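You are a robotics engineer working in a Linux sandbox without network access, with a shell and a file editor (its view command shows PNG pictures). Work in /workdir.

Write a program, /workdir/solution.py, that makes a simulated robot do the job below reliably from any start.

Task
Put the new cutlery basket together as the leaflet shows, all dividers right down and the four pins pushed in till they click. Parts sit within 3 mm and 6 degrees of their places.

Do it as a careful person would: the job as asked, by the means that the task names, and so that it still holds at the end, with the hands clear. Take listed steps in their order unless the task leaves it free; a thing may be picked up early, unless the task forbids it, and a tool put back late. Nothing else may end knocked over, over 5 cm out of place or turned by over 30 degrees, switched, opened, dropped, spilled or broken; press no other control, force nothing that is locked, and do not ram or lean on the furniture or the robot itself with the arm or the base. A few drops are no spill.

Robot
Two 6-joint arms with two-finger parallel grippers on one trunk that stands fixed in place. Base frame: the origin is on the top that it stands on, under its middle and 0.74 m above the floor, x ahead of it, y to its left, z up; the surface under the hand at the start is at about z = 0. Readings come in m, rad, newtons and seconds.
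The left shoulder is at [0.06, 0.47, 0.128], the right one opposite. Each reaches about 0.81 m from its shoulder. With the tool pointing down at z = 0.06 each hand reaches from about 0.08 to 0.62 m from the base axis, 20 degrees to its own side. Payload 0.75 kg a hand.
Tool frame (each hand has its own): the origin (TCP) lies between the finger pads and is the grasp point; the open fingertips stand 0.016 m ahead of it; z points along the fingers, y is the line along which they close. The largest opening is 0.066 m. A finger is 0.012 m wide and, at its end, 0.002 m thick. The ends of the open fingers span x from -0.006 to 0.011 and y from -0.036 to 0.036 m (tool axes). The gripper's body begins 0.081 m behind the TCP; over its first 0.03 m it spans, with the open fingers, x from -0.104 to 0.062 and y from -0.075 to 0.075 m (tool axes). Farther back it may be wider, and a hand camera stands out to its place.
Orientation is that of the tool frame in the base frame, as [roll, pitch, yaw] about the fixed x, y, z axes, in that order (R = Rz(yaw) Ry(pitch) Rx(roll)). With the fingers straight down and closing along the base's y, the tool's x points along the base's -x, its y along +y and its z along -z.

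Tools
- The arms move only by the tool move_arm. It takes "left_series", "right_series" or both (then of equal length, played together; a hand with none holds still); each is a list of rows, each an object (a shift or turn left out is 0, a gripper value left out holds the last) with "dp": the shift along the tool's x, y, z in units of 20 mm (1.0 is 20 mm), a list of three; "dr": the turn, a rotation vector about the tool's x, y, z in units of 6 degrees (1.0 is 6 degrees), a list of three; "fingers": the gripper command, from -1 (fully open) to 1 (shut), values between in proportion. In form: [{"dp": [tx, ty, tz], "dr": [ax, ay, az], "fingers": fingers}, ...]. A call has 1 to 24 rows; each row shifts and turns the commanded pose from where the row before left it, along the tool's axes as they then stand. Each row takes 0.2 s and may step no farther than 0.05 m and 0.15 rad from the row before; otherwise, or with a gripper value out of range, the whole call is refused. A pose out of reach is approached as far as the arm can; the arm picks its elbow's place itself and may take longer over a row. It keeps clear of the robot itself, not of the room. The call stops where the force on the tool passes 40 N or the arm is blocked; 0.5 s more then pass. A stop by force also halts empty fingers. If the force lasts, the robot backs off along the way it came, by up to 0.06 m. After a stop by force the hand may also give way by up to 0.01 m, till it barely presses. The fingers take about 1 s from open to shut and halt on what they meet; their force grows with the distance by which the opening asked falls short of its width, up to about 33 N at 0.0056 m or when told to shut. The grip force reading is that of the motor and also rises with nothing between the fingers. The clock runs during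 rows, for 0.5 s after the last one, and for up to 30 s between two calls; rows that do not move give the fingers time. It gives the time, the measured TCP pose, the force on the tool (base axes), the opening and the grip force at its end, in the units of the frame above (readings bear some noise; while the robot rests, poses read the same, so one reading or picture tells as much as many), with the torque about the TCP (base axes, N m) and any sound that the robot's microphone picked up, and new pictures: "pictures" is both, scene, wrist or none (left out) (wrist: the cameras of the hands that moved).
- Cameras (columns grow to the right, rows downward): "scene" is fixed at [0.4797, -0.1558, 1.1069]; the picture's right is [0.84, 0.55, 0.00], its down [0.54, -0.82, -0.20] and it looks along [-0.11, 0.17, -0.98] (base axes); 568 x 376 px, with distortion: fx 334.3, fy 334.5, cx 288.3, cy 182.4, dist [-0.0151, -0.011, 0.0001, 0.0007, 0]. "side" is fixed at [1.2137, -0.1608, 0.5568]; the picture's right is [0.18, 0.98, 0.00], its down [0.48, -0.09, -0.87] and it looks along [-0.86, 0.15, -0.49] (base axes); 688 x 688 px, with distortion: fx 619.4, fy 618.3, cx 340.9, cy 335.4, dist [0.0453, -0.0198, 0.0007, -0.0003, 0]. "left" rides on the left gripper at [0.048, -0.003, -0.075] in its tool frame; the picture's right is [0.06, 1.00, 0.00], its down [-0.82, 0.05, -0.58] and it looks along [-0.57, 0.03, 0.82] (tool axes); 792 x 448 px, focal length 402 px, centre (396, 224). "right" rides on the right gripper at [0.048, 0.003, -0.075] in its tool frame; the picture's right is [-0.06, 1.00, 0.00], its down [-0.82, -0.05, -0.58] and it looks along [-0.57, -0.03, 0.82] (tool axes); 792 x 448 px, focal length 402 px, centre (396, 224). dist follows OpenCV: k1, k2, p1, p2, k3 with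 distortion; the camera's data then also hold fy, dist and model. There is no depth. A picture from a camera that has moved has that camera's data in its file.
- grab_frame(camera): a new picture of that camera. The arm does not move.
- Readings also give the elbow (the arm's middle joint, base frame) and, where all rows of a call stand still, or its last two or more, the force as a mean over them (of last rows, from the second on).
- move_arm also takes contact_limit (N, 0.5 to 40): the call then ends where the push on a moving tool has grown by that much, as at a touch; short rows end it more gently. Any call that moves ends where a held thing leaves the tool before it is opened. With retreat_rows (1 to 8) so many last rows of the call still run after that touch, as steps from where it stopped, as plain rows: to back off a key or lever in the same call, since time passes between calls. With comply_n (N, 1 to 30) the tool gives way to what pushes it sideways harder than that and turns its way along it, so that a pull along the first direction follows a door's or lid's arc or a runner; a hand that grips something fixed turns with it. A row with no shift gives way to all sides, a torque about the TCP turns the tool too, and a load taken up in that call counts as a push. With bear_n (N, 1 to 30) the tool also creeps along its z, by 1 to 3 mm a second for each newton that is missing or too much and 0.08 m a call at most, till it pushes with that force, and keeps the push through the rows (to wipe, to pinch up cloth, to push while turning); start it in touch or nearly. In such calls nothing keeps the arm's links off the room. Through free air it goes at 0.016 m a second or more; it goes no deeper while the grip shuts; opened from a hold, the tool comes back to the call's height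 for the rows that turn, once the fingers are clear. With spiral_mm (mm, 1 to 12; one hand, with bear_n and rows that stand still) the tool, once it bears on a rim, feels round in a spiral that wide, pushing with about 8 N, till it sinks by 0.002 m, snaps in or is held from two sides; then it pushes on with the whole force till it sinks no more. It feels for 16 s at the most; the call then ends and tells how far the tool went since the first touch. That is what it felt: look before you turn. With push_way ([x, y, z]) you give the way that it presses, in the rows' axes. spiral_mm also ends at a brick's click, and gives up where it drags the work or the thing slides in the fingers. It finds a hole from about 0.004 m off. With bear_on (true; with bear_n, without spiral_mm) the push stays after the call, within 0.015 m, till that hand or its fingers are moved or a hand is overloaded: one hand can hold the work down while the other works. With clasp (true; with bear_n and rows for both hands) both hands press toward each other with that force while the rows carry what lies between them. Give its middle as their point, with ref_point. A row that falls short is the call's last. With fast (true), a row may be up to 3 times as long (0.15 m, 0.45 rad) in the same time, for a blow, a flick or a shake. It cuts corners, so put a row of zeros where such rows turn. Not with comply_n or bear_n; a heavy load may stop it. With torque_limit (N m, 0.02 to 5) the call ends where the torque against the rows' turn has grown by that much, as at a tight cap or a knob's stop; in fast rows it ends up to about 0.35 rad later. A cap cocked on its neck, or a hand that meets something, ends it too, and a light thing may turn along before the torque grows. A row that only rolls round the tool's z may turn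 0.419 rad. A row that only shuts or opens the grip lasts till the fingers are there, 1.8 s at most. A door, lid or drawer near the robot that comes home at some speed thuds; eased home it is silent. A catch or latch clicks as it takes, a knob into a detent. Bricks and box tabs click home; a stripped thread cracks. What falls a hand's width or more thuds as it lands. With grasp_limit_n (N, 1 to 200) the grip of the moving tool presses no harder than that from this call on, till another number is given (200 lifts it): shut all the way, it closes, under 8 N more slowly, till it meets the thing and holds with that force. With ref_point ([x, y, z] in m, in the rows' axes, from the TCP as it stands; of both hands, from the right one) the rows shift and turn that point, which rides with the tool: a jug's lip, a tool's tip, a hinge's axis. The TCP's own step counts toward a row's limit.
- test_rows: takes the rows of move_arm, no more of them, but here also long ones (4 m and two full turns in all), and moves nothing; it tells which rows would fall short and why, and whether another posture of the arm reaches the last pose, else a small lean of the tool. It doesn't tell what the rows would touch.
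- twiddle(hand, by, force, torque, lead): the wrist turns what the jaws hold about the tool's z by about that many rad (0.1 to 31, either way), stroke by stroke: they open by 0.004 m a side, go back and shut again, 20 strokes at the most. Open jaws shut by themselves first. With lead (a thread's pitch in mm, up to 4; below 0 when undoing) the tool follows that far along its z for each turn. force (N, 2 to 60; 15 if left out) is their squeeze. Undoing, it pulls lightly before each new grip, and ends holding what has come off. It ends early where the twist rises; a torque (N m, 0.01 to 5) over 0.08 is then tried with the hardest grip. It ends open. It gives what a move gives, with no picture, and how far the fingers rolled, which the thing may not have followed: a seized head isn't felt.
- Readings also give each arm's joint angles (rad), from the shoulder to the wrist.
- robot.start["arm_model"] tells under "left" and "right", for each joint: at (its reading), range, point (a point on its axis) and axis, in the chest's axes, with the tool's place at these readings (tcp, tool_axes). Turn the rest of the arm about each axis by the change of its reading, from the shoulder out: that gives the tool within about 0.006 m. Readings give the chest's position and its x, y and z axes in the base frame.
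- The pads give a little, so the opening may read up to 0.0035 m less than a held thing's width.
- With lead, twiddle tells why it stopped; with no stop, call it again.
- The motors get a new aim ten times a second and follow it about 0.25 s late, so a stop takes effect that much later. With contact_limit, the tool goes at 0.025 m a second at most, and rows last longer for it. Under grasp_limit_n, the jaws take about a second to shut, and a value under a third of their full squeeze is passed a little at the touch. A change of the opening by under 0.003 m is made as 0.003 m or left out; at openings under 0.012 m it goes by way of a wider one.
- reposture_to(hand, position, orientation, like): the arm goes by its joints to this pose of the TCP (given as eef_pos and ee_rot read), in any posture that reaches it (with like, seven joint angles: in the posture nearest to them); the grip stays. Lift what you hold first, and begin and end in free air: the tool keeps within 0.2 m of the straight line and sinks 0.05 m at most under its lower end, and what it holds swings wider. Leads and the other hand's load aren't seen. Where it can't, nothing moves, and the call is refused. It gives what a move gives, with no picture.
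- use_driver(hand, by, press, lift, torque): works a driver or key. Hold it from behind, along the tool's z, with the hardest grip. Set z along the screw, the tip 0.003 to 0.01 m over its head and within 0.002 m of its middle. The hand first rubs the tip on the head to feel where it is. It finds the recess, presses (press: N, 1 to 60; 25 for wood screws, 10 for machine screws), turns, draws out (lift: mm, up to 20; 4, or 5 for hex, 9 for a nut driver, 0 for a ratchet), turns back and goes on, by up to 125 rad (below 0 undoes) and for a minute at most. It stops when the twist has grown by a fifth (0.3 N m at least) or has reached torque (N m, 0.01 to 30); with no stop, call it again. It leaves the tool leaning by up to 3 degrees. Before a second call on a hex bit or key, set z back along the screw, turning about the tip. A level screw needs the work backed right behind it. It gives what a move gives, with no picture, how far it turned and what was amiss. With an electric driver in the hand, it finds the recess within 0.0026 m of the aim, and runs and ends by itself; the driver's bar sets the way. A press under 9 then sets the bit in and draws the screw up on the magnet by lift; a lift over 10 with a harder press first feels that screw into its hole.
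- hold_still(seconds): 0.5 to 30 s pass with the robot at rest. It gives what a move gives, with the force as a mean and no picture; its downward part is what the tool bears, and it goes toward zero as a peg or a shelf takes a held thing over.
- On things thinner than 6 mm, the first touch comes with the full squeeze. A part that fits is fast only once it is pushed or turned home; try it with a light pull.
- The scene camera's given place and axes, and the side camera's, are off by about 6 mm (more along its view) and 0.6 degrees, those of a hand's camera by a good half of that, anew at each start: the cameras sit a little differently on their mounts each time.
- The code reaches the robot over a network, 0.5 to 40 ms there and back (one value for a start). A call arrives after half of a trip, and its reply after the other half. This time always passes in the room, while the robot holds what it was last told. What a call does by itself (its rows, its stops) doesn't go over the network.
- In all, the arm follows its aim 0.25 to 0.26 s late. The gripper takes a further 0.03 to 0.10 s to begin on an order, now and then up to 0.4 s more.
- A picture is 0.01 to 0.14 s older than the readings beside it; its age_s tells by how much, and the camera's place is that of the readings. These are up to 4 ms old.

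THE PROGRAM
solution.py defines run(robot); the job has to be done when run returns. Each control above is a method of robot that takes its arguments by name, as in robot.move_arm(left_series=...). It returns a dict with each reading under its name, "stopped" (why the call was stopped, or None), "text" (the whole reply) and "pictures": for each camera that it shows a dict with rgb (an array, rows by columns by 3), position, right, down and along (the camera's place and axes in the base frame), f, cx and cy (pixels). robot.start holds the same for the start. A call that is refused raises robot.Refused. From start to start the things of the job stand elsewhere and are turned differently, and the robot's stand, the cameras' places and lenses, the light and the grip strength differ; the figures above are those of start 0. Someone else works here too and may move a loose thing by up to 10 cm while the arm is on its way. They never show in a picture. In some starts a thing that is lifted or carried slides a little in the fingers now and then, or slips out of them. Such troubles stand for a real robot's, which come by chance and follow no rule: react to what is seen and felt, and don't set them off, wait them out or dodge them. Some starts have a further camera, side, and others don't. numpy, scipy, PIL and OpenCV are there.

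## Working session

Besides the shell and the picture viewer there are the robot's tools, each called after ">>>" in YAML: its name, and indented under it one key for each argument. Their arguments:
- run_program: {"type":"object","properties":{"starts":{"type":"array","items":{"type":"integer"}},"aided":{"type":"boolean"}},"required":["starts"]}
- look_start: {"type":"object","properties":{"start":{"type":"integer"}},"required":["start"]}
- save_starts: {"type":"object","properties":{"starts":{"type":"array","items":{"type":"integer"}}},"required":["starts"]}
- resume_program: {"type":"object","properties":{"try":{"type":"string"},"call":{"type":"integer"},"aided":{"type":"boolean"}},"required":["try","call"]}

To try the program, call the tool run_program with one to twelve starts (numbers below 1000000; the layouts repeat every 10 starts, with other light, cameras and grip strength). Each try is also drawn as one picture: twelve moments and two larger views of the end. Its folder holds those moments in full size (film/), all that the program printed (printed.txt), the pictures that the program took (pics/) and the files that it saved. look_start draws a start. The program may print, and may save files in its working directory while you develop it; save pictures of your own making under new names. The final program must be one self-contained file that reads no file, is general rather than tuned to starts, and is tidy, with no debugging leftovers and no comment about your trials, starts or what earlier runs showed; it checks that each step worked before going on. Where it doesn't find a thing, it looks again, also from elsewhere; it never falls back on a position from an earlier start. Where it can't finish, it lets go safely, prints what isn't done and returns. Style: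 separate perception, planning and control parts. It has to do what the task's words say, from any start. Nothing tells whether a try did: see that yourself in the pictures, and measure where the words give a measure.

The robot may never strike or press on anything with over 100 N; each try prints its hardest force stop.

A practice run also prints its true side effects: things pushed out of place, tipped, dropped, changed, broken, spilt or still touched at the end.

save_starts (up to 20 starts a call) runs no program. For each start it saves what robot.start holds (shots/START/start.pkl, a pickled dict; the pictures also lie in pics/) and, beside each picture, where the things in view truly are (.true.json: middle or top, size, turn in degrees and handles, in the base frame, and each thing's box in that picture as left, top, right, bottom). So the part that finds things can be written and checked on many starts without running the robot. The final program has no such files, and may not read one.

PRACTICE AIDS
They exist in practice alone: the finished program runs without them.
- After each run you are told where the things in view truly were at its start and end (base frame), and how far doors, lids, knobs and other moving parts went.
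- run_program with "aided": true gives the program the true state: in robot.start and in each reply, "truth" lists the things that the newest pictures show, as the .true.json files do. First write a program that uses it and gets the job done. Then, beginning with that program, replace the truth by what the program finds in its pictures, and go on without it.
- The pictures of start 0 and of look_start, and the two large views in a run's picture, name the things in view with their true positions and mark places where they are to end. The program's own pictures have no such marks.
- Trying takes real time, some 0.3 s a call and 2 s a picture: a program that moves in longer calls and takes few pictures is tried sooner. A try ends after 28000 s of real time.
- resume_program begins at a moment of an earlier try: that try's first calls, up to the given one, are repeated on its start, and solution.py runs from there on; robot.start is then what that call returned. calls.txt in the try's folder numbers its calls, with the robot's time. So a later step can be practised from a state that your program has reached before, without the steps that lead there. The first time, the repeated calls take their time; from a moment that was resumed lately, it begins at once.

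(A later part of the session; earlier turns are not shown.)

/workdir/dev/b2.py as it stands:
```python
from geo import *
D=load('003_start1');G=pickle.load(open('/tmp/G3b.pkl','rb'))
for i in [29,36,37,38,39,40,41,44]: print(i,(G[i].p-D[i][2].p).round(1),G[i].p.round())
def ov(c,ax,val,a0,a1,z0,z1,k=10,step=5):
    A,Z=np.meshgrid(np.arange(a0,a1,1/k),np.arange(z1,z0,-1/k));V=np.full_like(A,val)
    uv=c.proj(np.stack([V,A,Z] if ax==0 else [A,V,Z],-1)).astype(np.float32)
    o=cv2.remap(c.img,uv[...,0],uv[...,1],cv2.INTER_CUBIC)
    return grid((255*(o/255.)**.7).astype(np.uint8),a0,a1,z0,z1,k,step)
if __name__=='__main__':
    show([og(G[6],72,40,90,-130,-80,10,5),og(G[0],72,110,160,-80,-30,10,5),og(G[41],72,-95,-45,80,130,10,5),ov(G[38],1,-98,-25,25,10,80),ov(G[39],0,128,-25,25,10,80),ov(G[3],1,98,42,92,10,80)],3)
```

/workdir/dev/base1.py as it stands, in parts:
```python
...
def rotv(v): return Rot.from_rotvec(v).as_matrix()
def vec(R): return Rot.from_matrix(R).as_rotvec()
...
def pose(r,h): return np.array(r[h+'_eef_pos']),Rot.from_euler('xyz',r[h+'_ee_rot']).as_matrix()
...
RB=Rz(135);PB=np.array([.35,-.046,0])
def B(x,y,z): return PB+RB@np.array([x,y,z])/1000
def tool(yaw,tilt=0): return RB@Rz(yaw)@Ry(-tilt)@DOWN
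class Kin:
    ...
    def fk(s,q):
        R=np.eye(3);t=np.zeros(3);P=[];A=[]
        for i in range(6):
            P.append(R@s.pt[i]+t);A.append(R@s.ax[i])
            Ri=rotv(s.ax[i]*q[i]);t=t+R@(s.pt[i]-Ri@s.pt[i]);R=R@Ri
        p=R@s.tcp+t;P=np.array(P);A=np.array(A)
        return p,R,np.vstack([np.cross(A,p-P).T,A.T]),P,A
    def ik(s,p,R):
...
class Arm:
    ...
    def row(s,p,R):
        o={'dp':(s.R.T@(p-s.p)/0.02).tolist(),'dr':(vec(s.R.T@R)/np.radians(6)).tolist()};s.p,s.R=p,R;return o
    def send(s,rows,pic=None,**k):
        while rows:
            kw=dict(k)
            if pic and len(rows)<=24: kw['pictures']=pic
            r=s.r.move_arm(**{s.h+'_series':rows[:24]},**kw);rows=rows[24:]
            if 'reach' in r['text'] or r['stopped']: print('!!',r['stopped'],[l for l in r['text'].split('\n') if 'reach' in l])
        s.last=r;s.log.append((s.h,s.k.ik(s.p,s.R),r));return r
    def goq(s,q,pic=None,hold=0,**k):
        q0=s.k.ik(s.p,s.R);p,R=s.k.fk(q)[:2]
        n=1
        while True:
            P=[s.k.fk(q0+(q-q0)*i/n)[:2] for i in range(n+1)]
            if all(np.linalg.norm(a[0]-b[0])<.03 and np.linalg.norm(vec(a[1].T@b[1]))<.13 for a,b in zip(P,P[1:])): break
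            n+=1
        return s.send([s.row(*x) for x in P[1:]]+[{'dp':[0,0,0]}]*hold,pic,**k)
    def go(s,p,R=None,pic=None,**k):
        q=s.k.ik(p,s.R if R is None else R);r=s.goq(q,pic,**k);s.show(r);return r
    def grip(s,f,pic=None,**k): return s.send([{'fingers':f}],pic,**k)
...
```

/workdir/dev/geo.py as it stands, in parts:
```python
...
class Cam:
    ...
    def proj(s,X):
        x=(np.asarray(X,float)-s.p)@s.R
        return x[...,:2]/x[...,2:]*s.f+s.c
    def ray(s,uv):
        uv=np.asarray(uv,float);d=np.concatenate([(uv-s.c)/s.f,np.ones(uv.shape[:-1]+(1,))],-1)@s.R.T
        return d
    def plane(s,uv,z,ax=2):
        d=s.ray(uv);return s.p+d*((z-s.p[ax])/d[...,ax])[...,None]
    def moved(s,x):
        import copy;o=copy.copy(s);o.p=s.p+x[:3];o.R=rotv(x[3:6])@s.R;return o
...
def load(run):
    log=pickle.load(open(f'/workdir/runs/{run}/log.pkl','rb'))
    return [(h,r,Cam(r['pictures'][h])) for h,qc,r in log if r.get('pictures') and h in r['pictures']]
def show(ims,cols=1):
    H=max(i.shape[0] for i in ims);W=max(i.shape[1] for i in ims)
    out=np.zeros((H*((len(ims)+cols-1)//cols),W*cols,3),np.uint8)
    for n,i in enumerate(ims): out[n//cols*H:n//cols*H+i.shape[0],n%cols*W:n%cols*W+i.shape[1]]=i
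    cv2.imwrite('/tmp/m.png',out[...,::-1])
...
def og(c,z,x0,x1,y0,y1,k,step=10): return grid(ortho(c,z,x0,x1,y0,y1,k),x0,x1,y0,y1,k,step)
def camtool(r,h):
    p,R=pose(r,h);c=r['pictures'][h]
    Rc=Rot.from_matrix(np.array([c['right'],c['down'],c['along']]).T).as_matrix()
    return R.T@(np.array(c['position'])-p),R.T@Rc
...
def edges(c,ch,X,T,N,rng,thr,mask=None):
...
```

View /tmp/m.png

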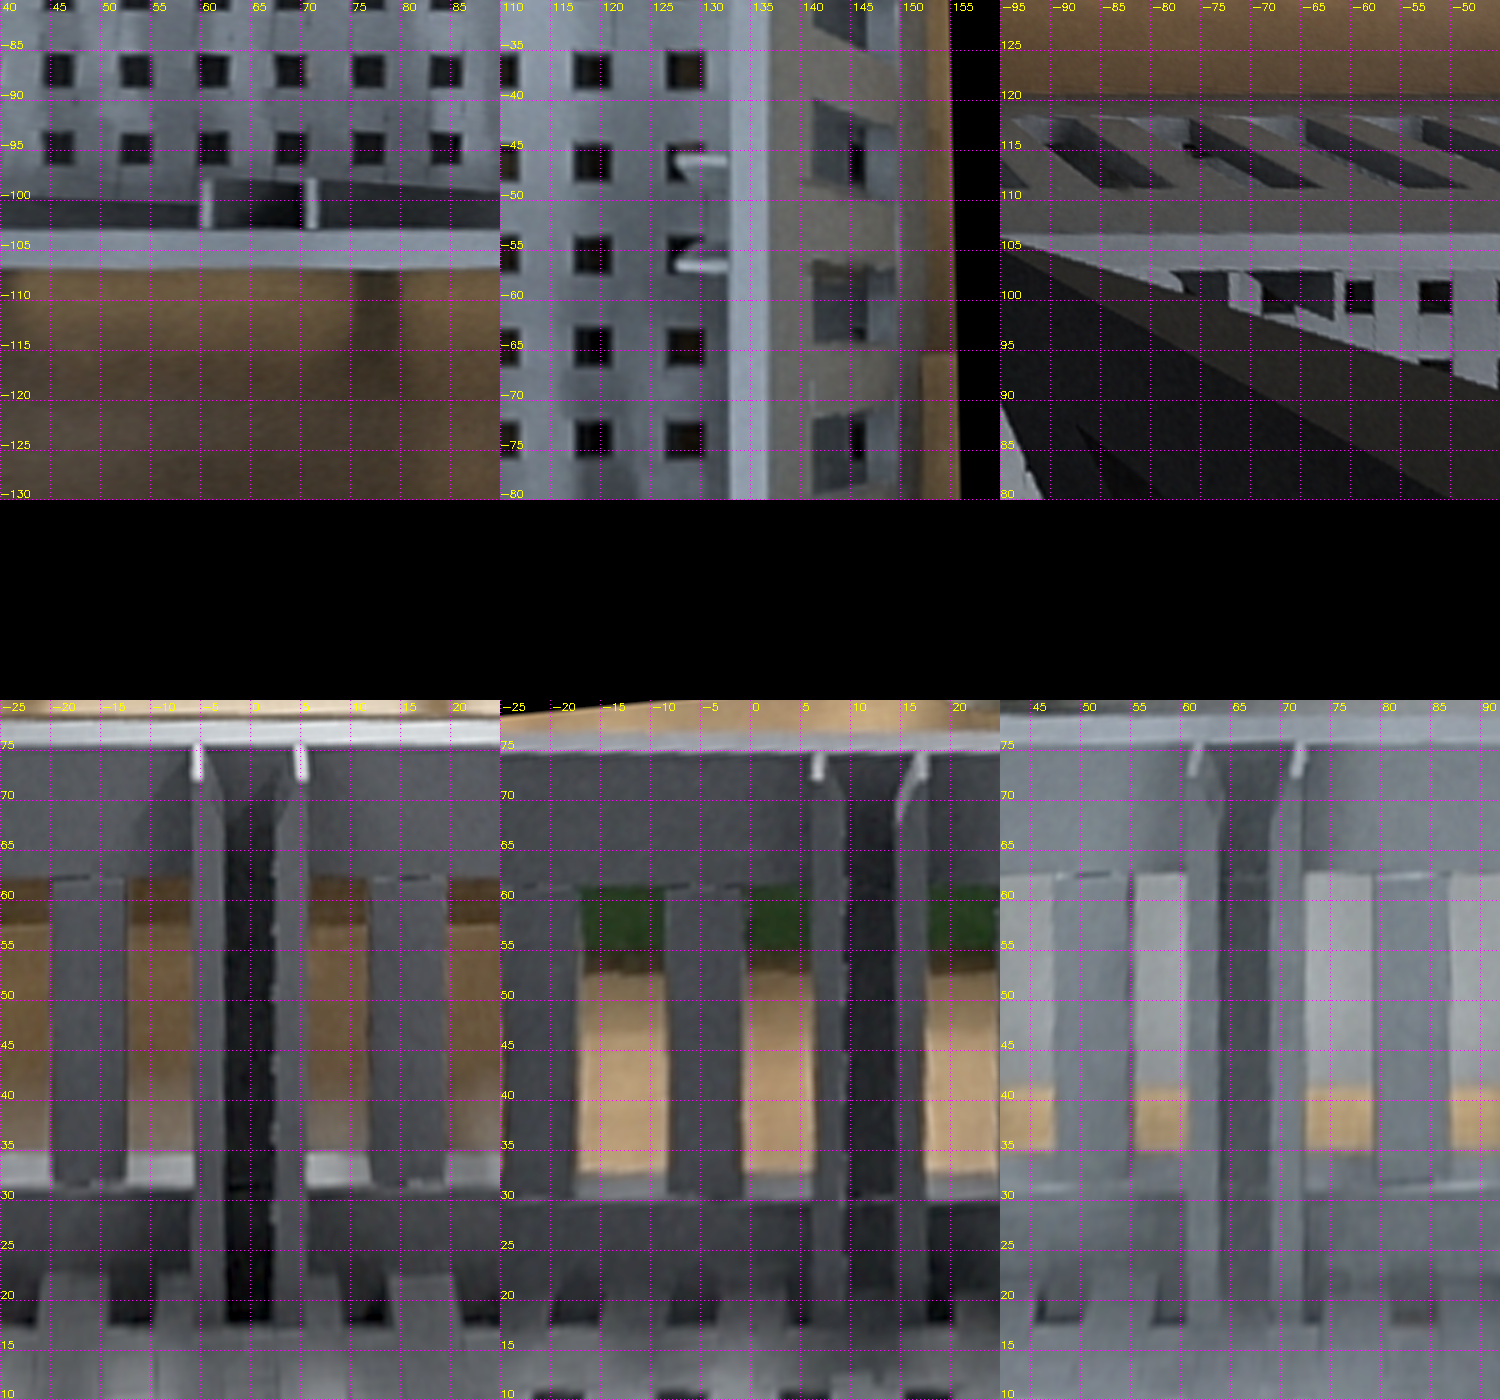

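```bash
cd /workdir/dev
cat > b3.py <<'E'
from b2 import *
show([ov(G[32],0,-272,-170,-50,5,70,6,10),ov(G[35],0,-318,-100,20,5,70,6,10),og(G[15],32,165,225,-195,-135,8,5),ov(G[10],0,90,-195,-135,35,105,8,5),ov(G[16],0,193,-195,-135,5,45,8,5),og(G[14],62,230,290,-108,-48,8,5)],2)
E
python3 b3.py >/dev/null
```

```text
(no output)
```

View /tmp/m.png

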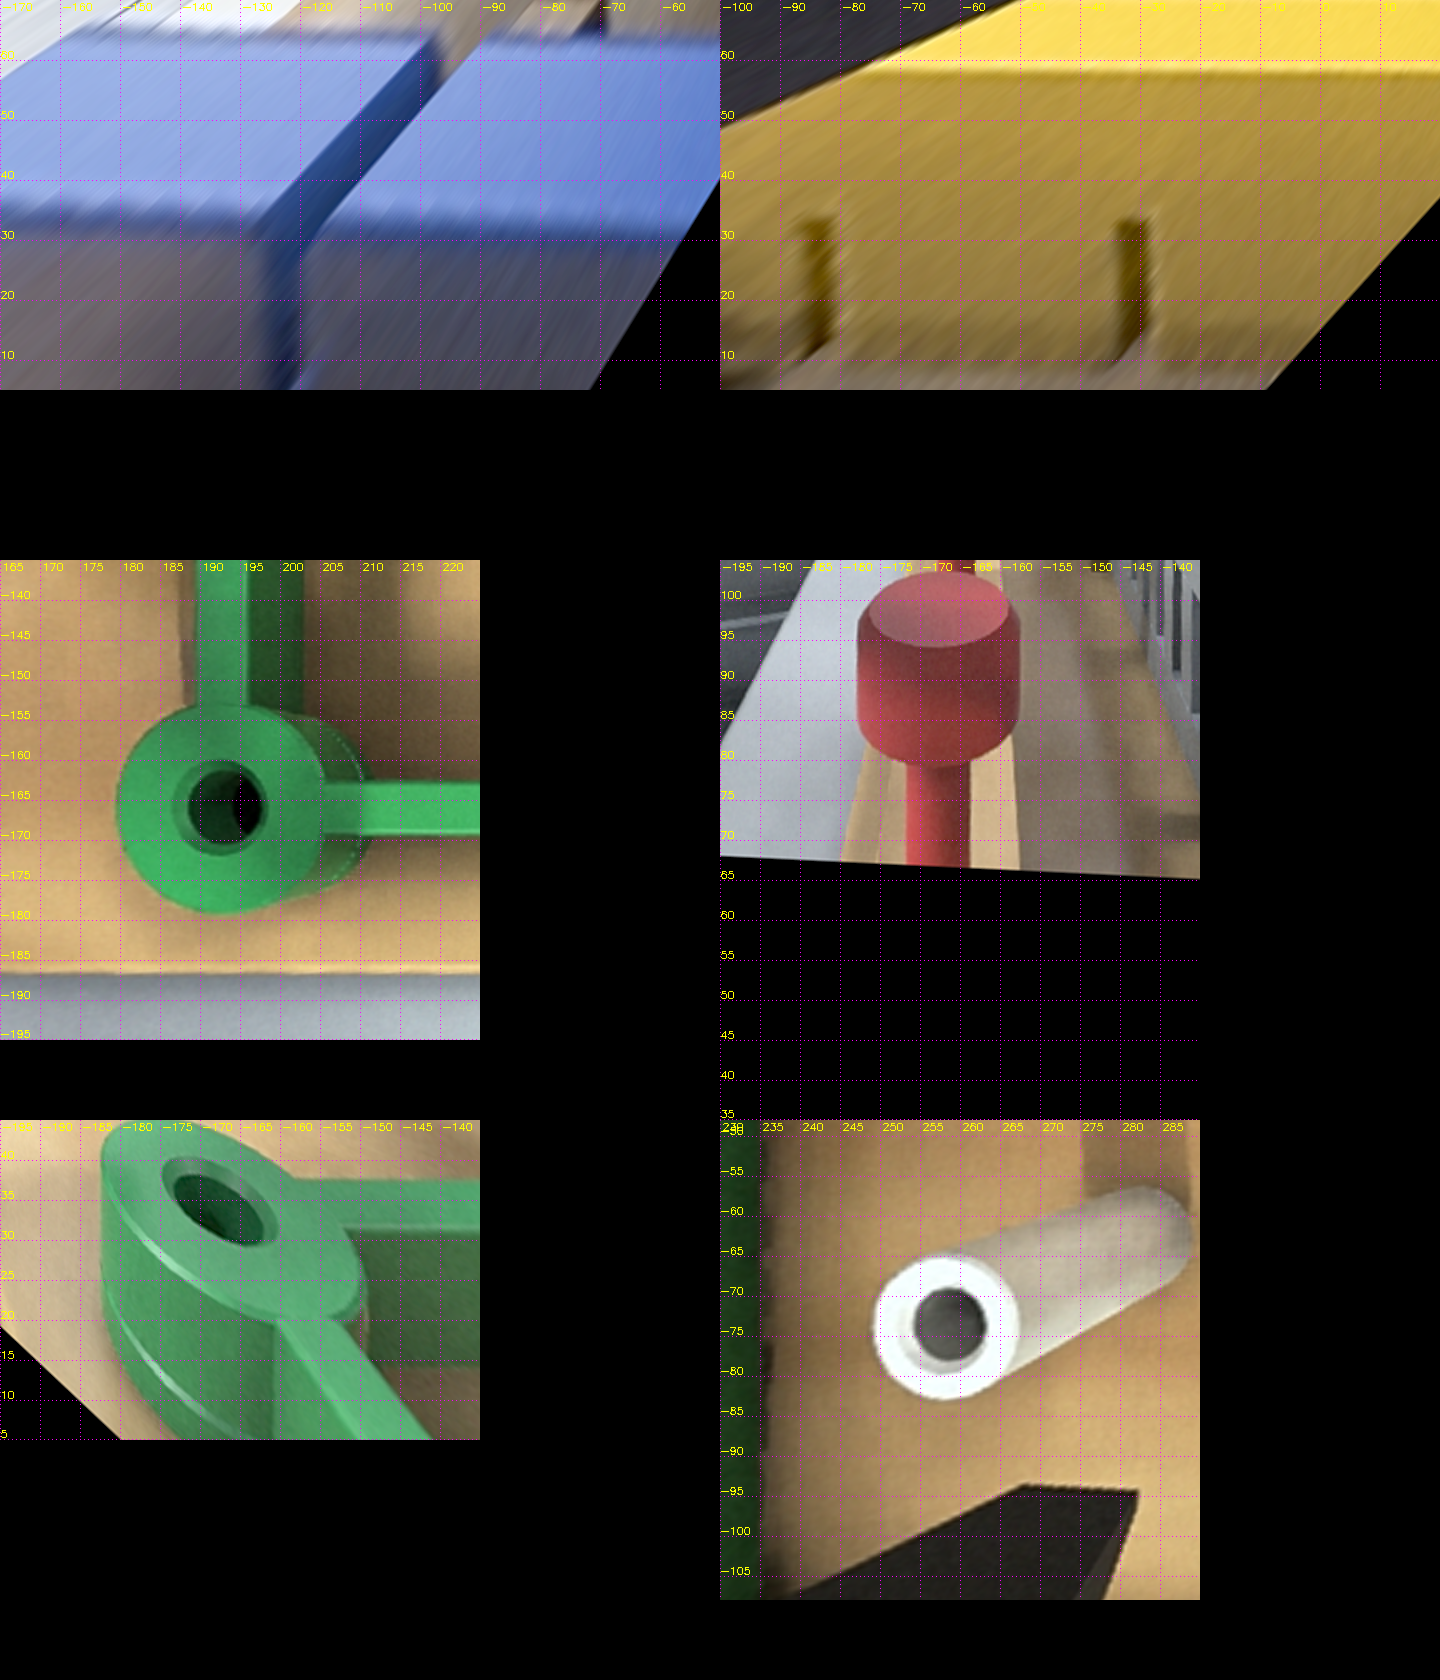

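```bash
cd /workdir
cat > dev/e3.py <<'E'
def run(robot):
    rng=np.random.default_rng(1);out={}
    for h,p in (('left',(100,0,130)),('right',(0,30,130))):
        A=Arm(robot,h)
        yaw=180 if h=='left' else 270
        if h=='right': A.go(B(-250,200,330),tool(270,20))
        A.go(B(p[0],p[1],200),tool(yaw,10))
        P,R=B(*p),tool(yaw,10)
        r=robot.reposture_to(hand=h,position=P.tolist(),orientation=Rot.from_matrix(R).as_euler('xyz').tolist())
        A.p,A.R=P,R;A.show(r);print([l for l in r['text'].split('\n') if ':' not in l[:25] or 'post' in l])
        q0=A.k.ik(P,R);db=np.array([5,10,6,5,5,6])*1e-3
        def err(r): return (A.k.ik(*pose(r,h))-A.k.ik(A.p,A.R))*1000
        def perr(r): return RB.T@(pose(r,h)[0]-A.p)*1000
        for name,amp in (('plain',[]),('d1',[2,-1.75,1.5,-1.25,1,-.75,.5,-.25]),('d2',[3,-3,2.6,-2.6,2.2,-2.2,1.8,-1.8,1.4,-1.4,1,-1,.6,-.6]),('d3',[2,2,-1.6,-1.6,1.3,1.3,-1,-1,.7,.7,-.4,-.4])):
            E=[];Q=[]
            for i in range(10):
                q=q0+rng.normal(size=6)*.012
                rows=[A.row(*A.k.fk(q+a*db)[:2]) for a in amp+[0]]
                r=A.send(rows);E.append(err(r));Q.append(perr(r))
            print(h,name,np.mean(E,0).round(1),np.std(E,0).round(1),'pos',np.mean(Q,0).round(1),np.std(Q,0).round(1))
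        # hold: does it creep?
        q=q0+.03;r=A.goq(q);print('move',err(r).round(1))
        for i in range(3): r=A.send([{}]*3);print('hold',err(r).round(1),r[h+'_mean force'])
        # press on board / table
        T=(300,-30) if h=='left' else (-330,200)
        zs=12 if h=='left' else 0
        A.go(B(p[0],p[1],200),tool(yaw,10));A.grip(1)
        A.go(B(*T,200),tool(yaw,0));A.go(B(*T,zs+30),tool(yaw,0))
        for dz in (20,15,10,5,0,-5,-10,-15,-10,0,10,20,30):
            A.goq(A.k.ik(B(*T,zs+dz),tool(yaw,0)),hold=2);r=A.last
            q=A.k.ik(*pose(r,h));J=A.k.fk(q)[2]
            print(dz,(RB.T@(pose(r,h)[0]-PB)*1000).round(1),(-err(r)).round(1),r[h+'_mean force'],r[h+'_moment'],(-J.T@np.r_[r[h+'_mean force'],r[h+'_moment']]).round(2),r['stopped'])
            if r['stopped']: break
        A.go(B(*T,200),tool(yaw,0))
        out[h]=A.log
    pickle.dump(out['left']+out['right'],open('log.pkl','wb'))
E
cat dev/base1.py dev/e3.py > solution.py
python3 -c "
import sys;sys.path.insert(0,'dev')
from base1 import *
log=pickle.load(open('runs/003_start1/log.pkl','rb'));st=pickle.load(open('shots/1/start.pkl','rb'))
for h in ('left','right'):
  k=Kin(h);L=[x for x in log if x[0]==h]
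  E=np.array([vec(pose(r,h)[1]@k.fk(qc)[1].T) for _,qc,r in L]);print(h,E[:24].mean(0),E[:24].std(0),E[-40:].mean(0))
  print(Rot.from_matrix(rotv(E.mean(0))@pose(st,h)[1]).as_euler('xyz'),st[h+'_ee_rot'])
"
```

```text
left [0.0035 0.0002 0.0004] [0.0079 0.0069 0.0088] [-0.0048 -0.0033 -0.0001]
[ 3.1291 -0.0099  3.1368] [3.127, -0.012, 3.137]
right [-0.0333  0.0058  0.0013] [0.0056 0.008  0.0052] [-0.0379 -0.0003  0.0006]
[-3.1228 -0.0251  3.136 ] [3.124, -0.023, 3.136]
```

>>> run_program:
  starts: [1]

```text
start 1: the program crashed; ended at 188 s after 88 calls; force stops 1, the hardest at 45 N; side effects: none; picture: runs/004_start1/film.png
truly, at the start (base frame, m): long divider middle [0.506, -0.159, 0.037], turned -135.0 degrees; long divider middle [0.535, -0.189, 0.037], turned -135.0 degrees; long divider middle [0.565, -0.219, 0.037], turned -135.0 degrees; short divider middle [0.595, -0.248, 0.037], turned -135.0 degrees; short divider middle [0.624, -0.278, 0.037], turned -135.0 degrees; short divider middle [0.654, -0.308, 0.037], turned -135.0 degrees; basket rim middle [0.161, 0.186, 0.022], turned -135.0 degrees; corner post middle [0.221, 0.193, 0.037], turned 135.0 degrees; corner post middle [0.154, 0.126, 0.037], turned 135.0 degrees; corner post middle [0.167, 0.246, 0.037], turned 135.0 degrees; corner post middle [0.1, 0.179, 0.037], turned 135.0 degrees; locking pin middle [0.53, 0.007, 0.056], turned 135.0 degrees; locking pin middle [0.488, 0.049, 0.056], turned 135.0 degrees; locking pin middle [0.445, 0.092, 0.056], turned 135.0 degrees; locking pin middle [0.403, 0.134, 0.056], turned 135.0 degrees; basket bottom middle [0.35, -0.046, 0.042], turned 135.0 degrees
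truly, at the end (base frame, m): long divider middle [0.506, -0.159, 0.037], turned -135.0 degrees; long divider middle [0.535, -0.189, 0.037], turned -135.0 degrees; long divider middle [0.565, -0.219, 0.037], turned -135.0 degrees; short divider middle [0.595, -0.248, 0.037], turned -135.0 degrees; short divider middle [0.624, -0.278, 0.037], turned -135.0 degrees; short divider middle [0.654, -0.308, 0.037], turned -135.0 degrees; basket rim middle [0.161, 0.186, 0.022], turned -135.0 degrees; corner post middle [0.221, 0.193, 0.037], turned 135.0 degrees; corner post middle [0.154, 0.126, 0.037], turned 135.0 degrees; corner post middle [0.167, 0.246, 0.037], turned 135.0 degrees; corner post middle [0.1, 0.179, 0.037], turned 135.0 degrees; locking pin middle [0.53, 0.007, 0.056], turned 135.0 degrees; locking pin middle [0.488, 0.049, 0.056], turned 135.0 degrees; locking pin middle [0.446, 0.092, 0.056], turned 135.0 degrees; locking pin middle [0.403, 0.134, 0.056], turned 135.0 degrees; basket bottom middle [0.35, -0.046, 0.042], turned 135.0 degrees
4482] qc-q [ 12.9 -22.9   2.3  -0.2  -0.3  16.2] F [3.4, -7.1, 3.1]
left t 111.5 qc [1.2336 0.0135 2.2234 0.     0.9047 0.4482] qc-q [ 3.1 -2.1  0.9 -0.9 -4.1  6.8] F [0.9, -0.4, 3.8]
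20 [300.2 -30.5  30.9] [ 1.7 -4.5  1.1 -0.9 -1.8  5.5] [0.84, -0.46, 3.0] [0.15, -0.01, -0.14] [0.05 0.83 0.82 0.23 0.   0.14] None
15 [300.6 -30.9  27.8] [ 1.8  2.6  0.1  0.2 -6.1  4.8] [0.67, 0.37, 12.54] [0.29, 0.09, -0.08] [ 0.15  3.43  2.47  0.18 -0.34  0.08] None
10 [300.4 -30.9  27.6] [  2.4  14.8   5.2  -0.6 -22.    7. ] [-1.95, 4.72, 27.15] [0.55, 0.08, -0.06] [-0.14  7.05  3.55  0.08 -1.57  0.06] None
!! stopped in row 3 (left hand): the force on the tool passed its limit at 45 N (the readings are from after the stop); the commanded pose is now the measured one []
5 [299.5 -31.9  28.2] [  4.4  30.3   9.6   4.2 -37.    2.8] [-2.07, 7.54, 38.26] [-0.02, -0.09, -0.12] [ 0.06 10.72  5.63  0.24 -1.49  0.12] stopped in row 3 (left hand): the force on the tool passed its limit at 45 N (the readings are from after the stop); the commanded pose is now the measured one
left t 117.9 qc [ 1.2336 -0.1913  1.8759 -0.      1.457   0.4482] qc-q [  1.4   1.   14.3   0.9 -33.4   4.6] F [-0.6, -1.1, -3.9]
right t 121.1 qc [ 0.2046 -0.2127  1.5     0.1888  1.5592 -0.5549] qc-q [ -9.  -11.5  -6.   24.4   4.1  -0.7] F [7.9, 0.9, 5.8]
right t 124.4 qc [ 0.9974  0.3175  1.2455 -0.037   1.4081  0.2149] qc-q [ -4.7  -7.7 -25.4  14.1   3.    2. ] F [-5.4, -10.6, -3.7]
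right t 125.4 qc [ 0.9974  0.3433  1.4414 -0.0394  1.1865  0.2237] qc-q [ -4.2  -9.7   4.1   5.2 -11.4  -1.1] F [0.1, 1.4, 3.3]
[]
right plain [ 1.  15.3  6.4  0.5  1.5  0.8] [4.2 7.3 5.6 4.8 4.9 3.5] pos [ 0.2  2.  -9.6] [1.8 1.8 2.7]
right d1 [-0.2 18.5 13.1  0.1 -0.1  0.7] [2.2 4.4 4.8 1.  2.3 3.1] pos [ -0.8   3.4 -13.2] [1.1 1.  2. ]
Traceback (most recent call last):
  File "solution.py", line 81, in run
    r=A.send(rows);E.append(err(r));Q.append(perr(r))
  File "solution.py", line 46, in send
    r=s.r.move_arm(**{s.h+'_series':rows[:24]},**kw);rows=rows[24:]
Refused: row 1 steps farther than a row can; nothing moved
```

```bash
cd /workdir/runs/004*; head -c 6500 printed.txt | grep -v '^left t'
```

```text
[]
left plain [ 0.6 15.9 13.6  1.9 -0.4 -0. ] [4.3 9.2 4.1 3.7 5.8 5. ] pos [  3.4  -0.6 -12.3] [1.2 2.  4.8]
left d1 [ 0.  19.6 12.2  0.6 -0.1  0.5] [1.3 4.  3.8 1.1 3.1 2.6] pos [  3.1  -1.  -13.7] [0.7 0.7 2.1]
left d2 [-0.2 18.1 13.9 -0.4 -3.3 -0.2] [2.1 3.8 2.8 2.3 3.4 2.6] pos [  2.7  -1.1 -13.4] [0.7 0.7 2. ]
left d3 [ 0.8 19.5 12.   1.  -3.4 -0.2] [2.6 4.7 5.8 1.  3.8 2.3] pos [  2.4  -0.3 -13.5] [1.1 1.4 1.6]
move [ -1.8   0.1  18.   -2.5 -11.6  -2.1]
hold [ -1.8   0.   19.9  -2.1 -12.4  -2.2] [0.61, 0.59, 2.73]
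hold [ -1.7  -1.   22.2  -2.2 -13.7  -2. ] [0.59, 0.92, 2.24]
hold [ -0.9   0.4  20.9  -3.3 -11.2  -1.9] [0.14, 0.92, 2.31]
20 [300.2 -30.5  30.9] [ 1.7 -4.5  1.1 -0.9 -1.8  5.5] [0.84, -0.46, 3.0] [0.15, -0.01, -0.14] [0.05 0.83 0.82 0.23 0.   0.14] None
15 [300.6 -30.9  27.8] [ 1.8  2.6  0.1  0.2 -6.1  4.8] [0.67, 0.37, 12.54] [0.29, 0.09, -0.08] [ 0.15  3.43  2.47  0.18 -0.34  0.08] None
10 [300.4 -30.9  27.6] [  2.4  14.8   5.2  -0.6 -22.    7. ] [-1.95, 4.72, 27.15] [0.55, 0.08, -0.06] [-0.14  7.05  3.55  0.08 -1.57  0.06] None
!! stopped in row 3 (left hand): the force on the tool passed its limit at 45 N (the readings are from after the stop); the commanded pose is now the measured one []
5 [299.5 -31.9  28.2] [  4.4  30.3   9.6   4.2 -37.    2.8] [-2.07, 7.54, 38.26] [-0.02, -0.09, -0.12] [ 0.06 10.72  5.63  0.24 -1.49  0.12] stopped in row 3 (left hand): the force on the tool passed its limit at 45 N (the readings are from after the stop); the commanded pose is now the measured one
right t 121.1 qc [ 0.2046 -0.2127  1.5     0.1888  1.5592 -0.5549] qc-q [ -9.  -11.5  -6.   24.4   4.1  -0.7] F [7.9, 0.9, 5.8]
right t 124.4 qc [ 0.9974  0.3175  1.2455 -0.037   1.4081  0.2149] qc-q [ -4.7  -7.7 -25.4  14.1   3.    2. ] F [-5.4, -10.6, -3.7]
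right t 125.4 qc [ 0.9974  0.3433  1.4414 -0.0394  1.1865  0.2237] qc-q [ -4.2  -9.7   4.1   5.2 -11.4  -1.1] F [0.1, 1.4, 3.3]
[]
right plain [ 1.  15.3  6.4  0.5  1.5  0.8] [4.2 7.3 5.6 4.8 4.9 3.5] pos [ 0.2  2.  -9.6] [1.8 1.8 2.7]
right d1 [-0.2 18.5 13.1  0.1 -0.1  0.7] [2.2 4.4 4.8 1.  2.3 3.1] pos [ -0.8   3.4 -13.2] [1.1 1.  2. ]
Traceback (most recent call last):
  File "solution.py", line 81, in run
    r=A.send(rows);E.append(err(r));Q.append(perr(r))
  File "solution.py", line 46, in send
    r=s.r.move_arm(**{s.h+'_series':rows[:24]},**kw);rows=rows[24:]
Refused: row 1 steps farther than a row can; nothing moved
```

```bash
cd /workdir
cd dev; cat > b4.py <<'E'
from geo import *
D=load('003_start1')
ims=[]
for i in (23,24,25,26):
    h,r,c=D[i];print(r[h+'_finger_gap'],camtool(r,h)[0])
    o=(255*(c.img/255.)**.5).astype(np.uint8).copy()
    for x in range(0,792,50): o[::5,x]=(255,0,255);cv2.putText(o,str(x),(x+2,10),0,.35,(0,0,255),1)
    for y in range(0,448,50): o[y,::5]=(255,0,255);cv2.putText(o,str(y),(2,y-2),0,.35,(0,0,255),1)
    ims.append(o)
print(camtool(r,h)[1],camtool(D[40][1],'right'))
show(ims,2)
E
python3 b4.py
```

```text
0.066 [ 0.0471 -0.0036 -0.0739]
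0.033 [ 0.0471 -0.0033 -0.0739]
0.0171 [ 0.0471 -0.0034 -0.0739]
0.0039 [ 0.047  -0.0031 -0.074 ]
[[ 0.0583 -0.8185 -0.5716]
 [ 0.9983  0.0479  0.0333]
 [ 0.0001 -0.5725  0.8199]] (array([ 0.0481,  0.0037, -0.0751]), array([[-0.0605, -0.8181, -0.5719],
       [ 0.9982, -0.0504, -0.0335],
       [-0.0014, -0.5728,  0.8197]]))
```

View /tmp/m.png

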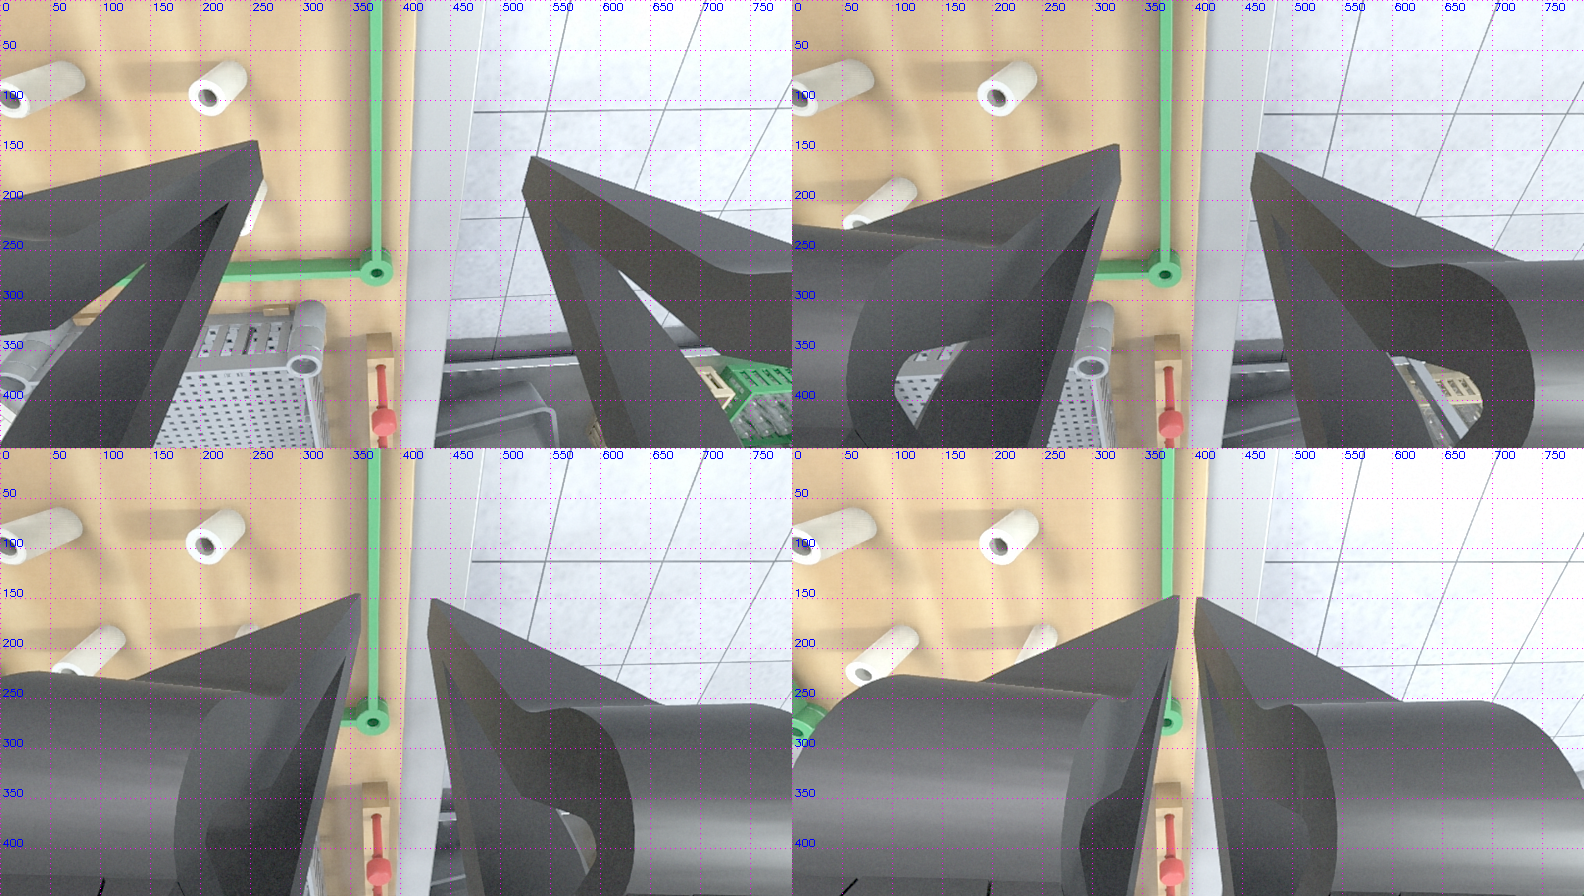

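```bash
cd /workdir/dev; cat > b5.py <<'E'
from geo import *
import os
D=load('003_start1');V=[]
def tcam(r,h):
    c=Cam(r['pictures'][h]);t,R=camtool(r,h);c.p=t*1000;c.R=R;return c
for i,(h,r,c) in enumerate(D):
    if i in (23,24,25,26,44,45,46,47): V.append(((1,h),tcam(r,h),r[h+'_finger_gap']*500))
for s in os.listdir('../shots'):
    r=pickle.load(open(f'../shots/{s}/start.pkl','rb'))
    for h in ('left','right'): V.append(((int(s),h),tcam(r,h),r[h+'_finger_gap']*500))
K=sorted(set(v[0] for v in V))
c=V[0][1];print([c.plane(np.array(u,float),33,1).round(1) for u in ((531,156),(522,190),(608,448))])
g0=np.array([5,16,-7,16,-16,-40,2,17,20,-40.])
def geom(g,hw):
    xa,za,xb,zb,xc,zc,th,xd,yd,zd=g;X=[];T=[];N=[]
    for s in (-1,1):
        for a,b,n,k,t1 in (((xa,0,za),(xb,0,zb),(0,-1,0),8,.85),((xb,0,zb),(xc,0,zc),(0,-1,0),16,.9),((xa,th,za),(xd,yd,zd),(1,0,1),16,.55)):
            a=np.array(a)+[0,hw,0];b=np.array(b)+[0,hw,0];m=np.array([1,s,1])
            X.append((a+np.linspace(.1,t1,k)[:,None]*(b-a))*m);T.append(np.tile((b-a)*m/np.linalg.norm(b-a),(k,1)));N.append(np.tile(n*m,(k,1)))
    return [np.concatenate(z).astype(float) for z in (X,T,N)]
c=V[0][1];p=[c.plane(np.array(u,float),33,1) for u in ((531,156),(522,190),(608,448))]
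g0[:4]=p[0][0],p[0][2],p[1][0],p[1][2];g0[4]=p[1][0]+(p[2][0]-p[1][0])*(-40-p[1][2])/(p[2][2]-p[1][2])
d=c.ray(np.array([792,243.]));c2=V[1][1]
best=min(((np.abs(c2.proj(c.p+d*t-[0,16.5,0])-[470,153])@np.array([.37,-.93])*0+abs(np.cross(np.array([260,105])/280,c2.proj(c.p+d*t-[0,16.5,0])-[470,153])),t) for t in np.arange(30,90,.5)))
P=c.p+d*best[1]-[0,33,0];a=np.array([g0[0],2,g0[1]]);P=a+(P-a)*(-40-a[2])/(P[2]-a[2]);g0[7:]=P;print(g0)
x=np.r_[g0,np.zeros(6*len(K))];sg=np.tile([1.9]*3+[.0033]*3,len(K))
CH=[np.log(cv2.GaussianBlur(v[1].img.max(2).astype(np.float32),(0,0),.8)+30)*100 for v in V]
cam=lambda x,k,c:c.moved(x[10+6*K.index(k):16+6*K.index(k)])
for rng in (22,14,7,3,2):
    E=[edges(cam(x,k,c),ch,*geom(x[:10],hw),rng,5) for (k,c,hw),ch in zip(V,CH)]
    def f(x):
        o=[x[10:]/sg*.5,[(x[5]+40)*10,(x[9]+40)*10]]
        for (k,c,hw),(ok,u,n) in zip(V,E): o.append(((cam(x,k,c).proj(geom(x[:10],hw)[0][ok])-u[ok])*n[ok]).sum(1)*.5)
        return np.concatenate(o)
    s=least_squares(f,x,loss='soft_l1',f_scale=.5,x_scale='jac',max_nfev=8);x=s.x
    print(x[:10].round(2),np.median(np.abs(s.fun))*2)
H=x[10:].reshape(-1,6);print(H.mean(0),H.std(0));print([ (k,H[i].round(3)) for i,k in enumerate(K) if k[0]==1])
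E
time python3 b5.py 2>&1 | grep -v -i warn
```

```text
  best=min(((np.abs(c2.proj(c.p+d*t-[0,16.5,0])-[470,153])@np.array([.37,-.93])*0+abs(np.cross(np.array([260,105])/280,c2.proj(c.p+d*t-[0,16.5,0])-[470,153])),t) for t in np.arange(30,90,.5)))
[array([ 5.1, 33. , 18.8]), array([-4.6, 33. , 18.5]), array([-15.1,  33. , -42.8])]
[  5.1472  18.7667  -4.6132  18.5498 -14.606  -40.       2.      17.501   27.819  -40.    ]
[  5.19  18.81  -4.39  18.22 -14.35 -40.02   2.15  17.57  28.04 -39.99] 2.294370968846844
[  5.23  18.74  -3.95  17.26 -13.74 -40.11   2.21  17.55  27.88 -40.01] 1.1721712279058445
[  5.34  18.45  -3.92  16.49 -13.28 -39.99   2.29  17.52  27.36 -40.02] 0.6317689109118098
[  5.71  17.53  -4.01  17.87 -13.36 -40.     1.96  17.73  26.23 -40.  ] 0.30353667581774024
[  5.73  17.58  -4.06  17.75 -13.31 -40.     1.85  17.75  26.11 -40.  ] 0.2862465541178418
[-0.8575 -0.4174  0.3769 -0.0006 -0.0017  0.0031] [1.3682 1.3958 2.8244 0.0066 0.0031 0.0065]
[((1, 'left'), array([-0.948,  0.324,  2.06 , -0.005, -0.001, -0.007])), ((1, 'right'), array([-1.469, -0.151, -0.276, -0.002, -0.002, -0.001]))]
real	0m29.126s
user	0m34.191s
sys	0m0.243s
```

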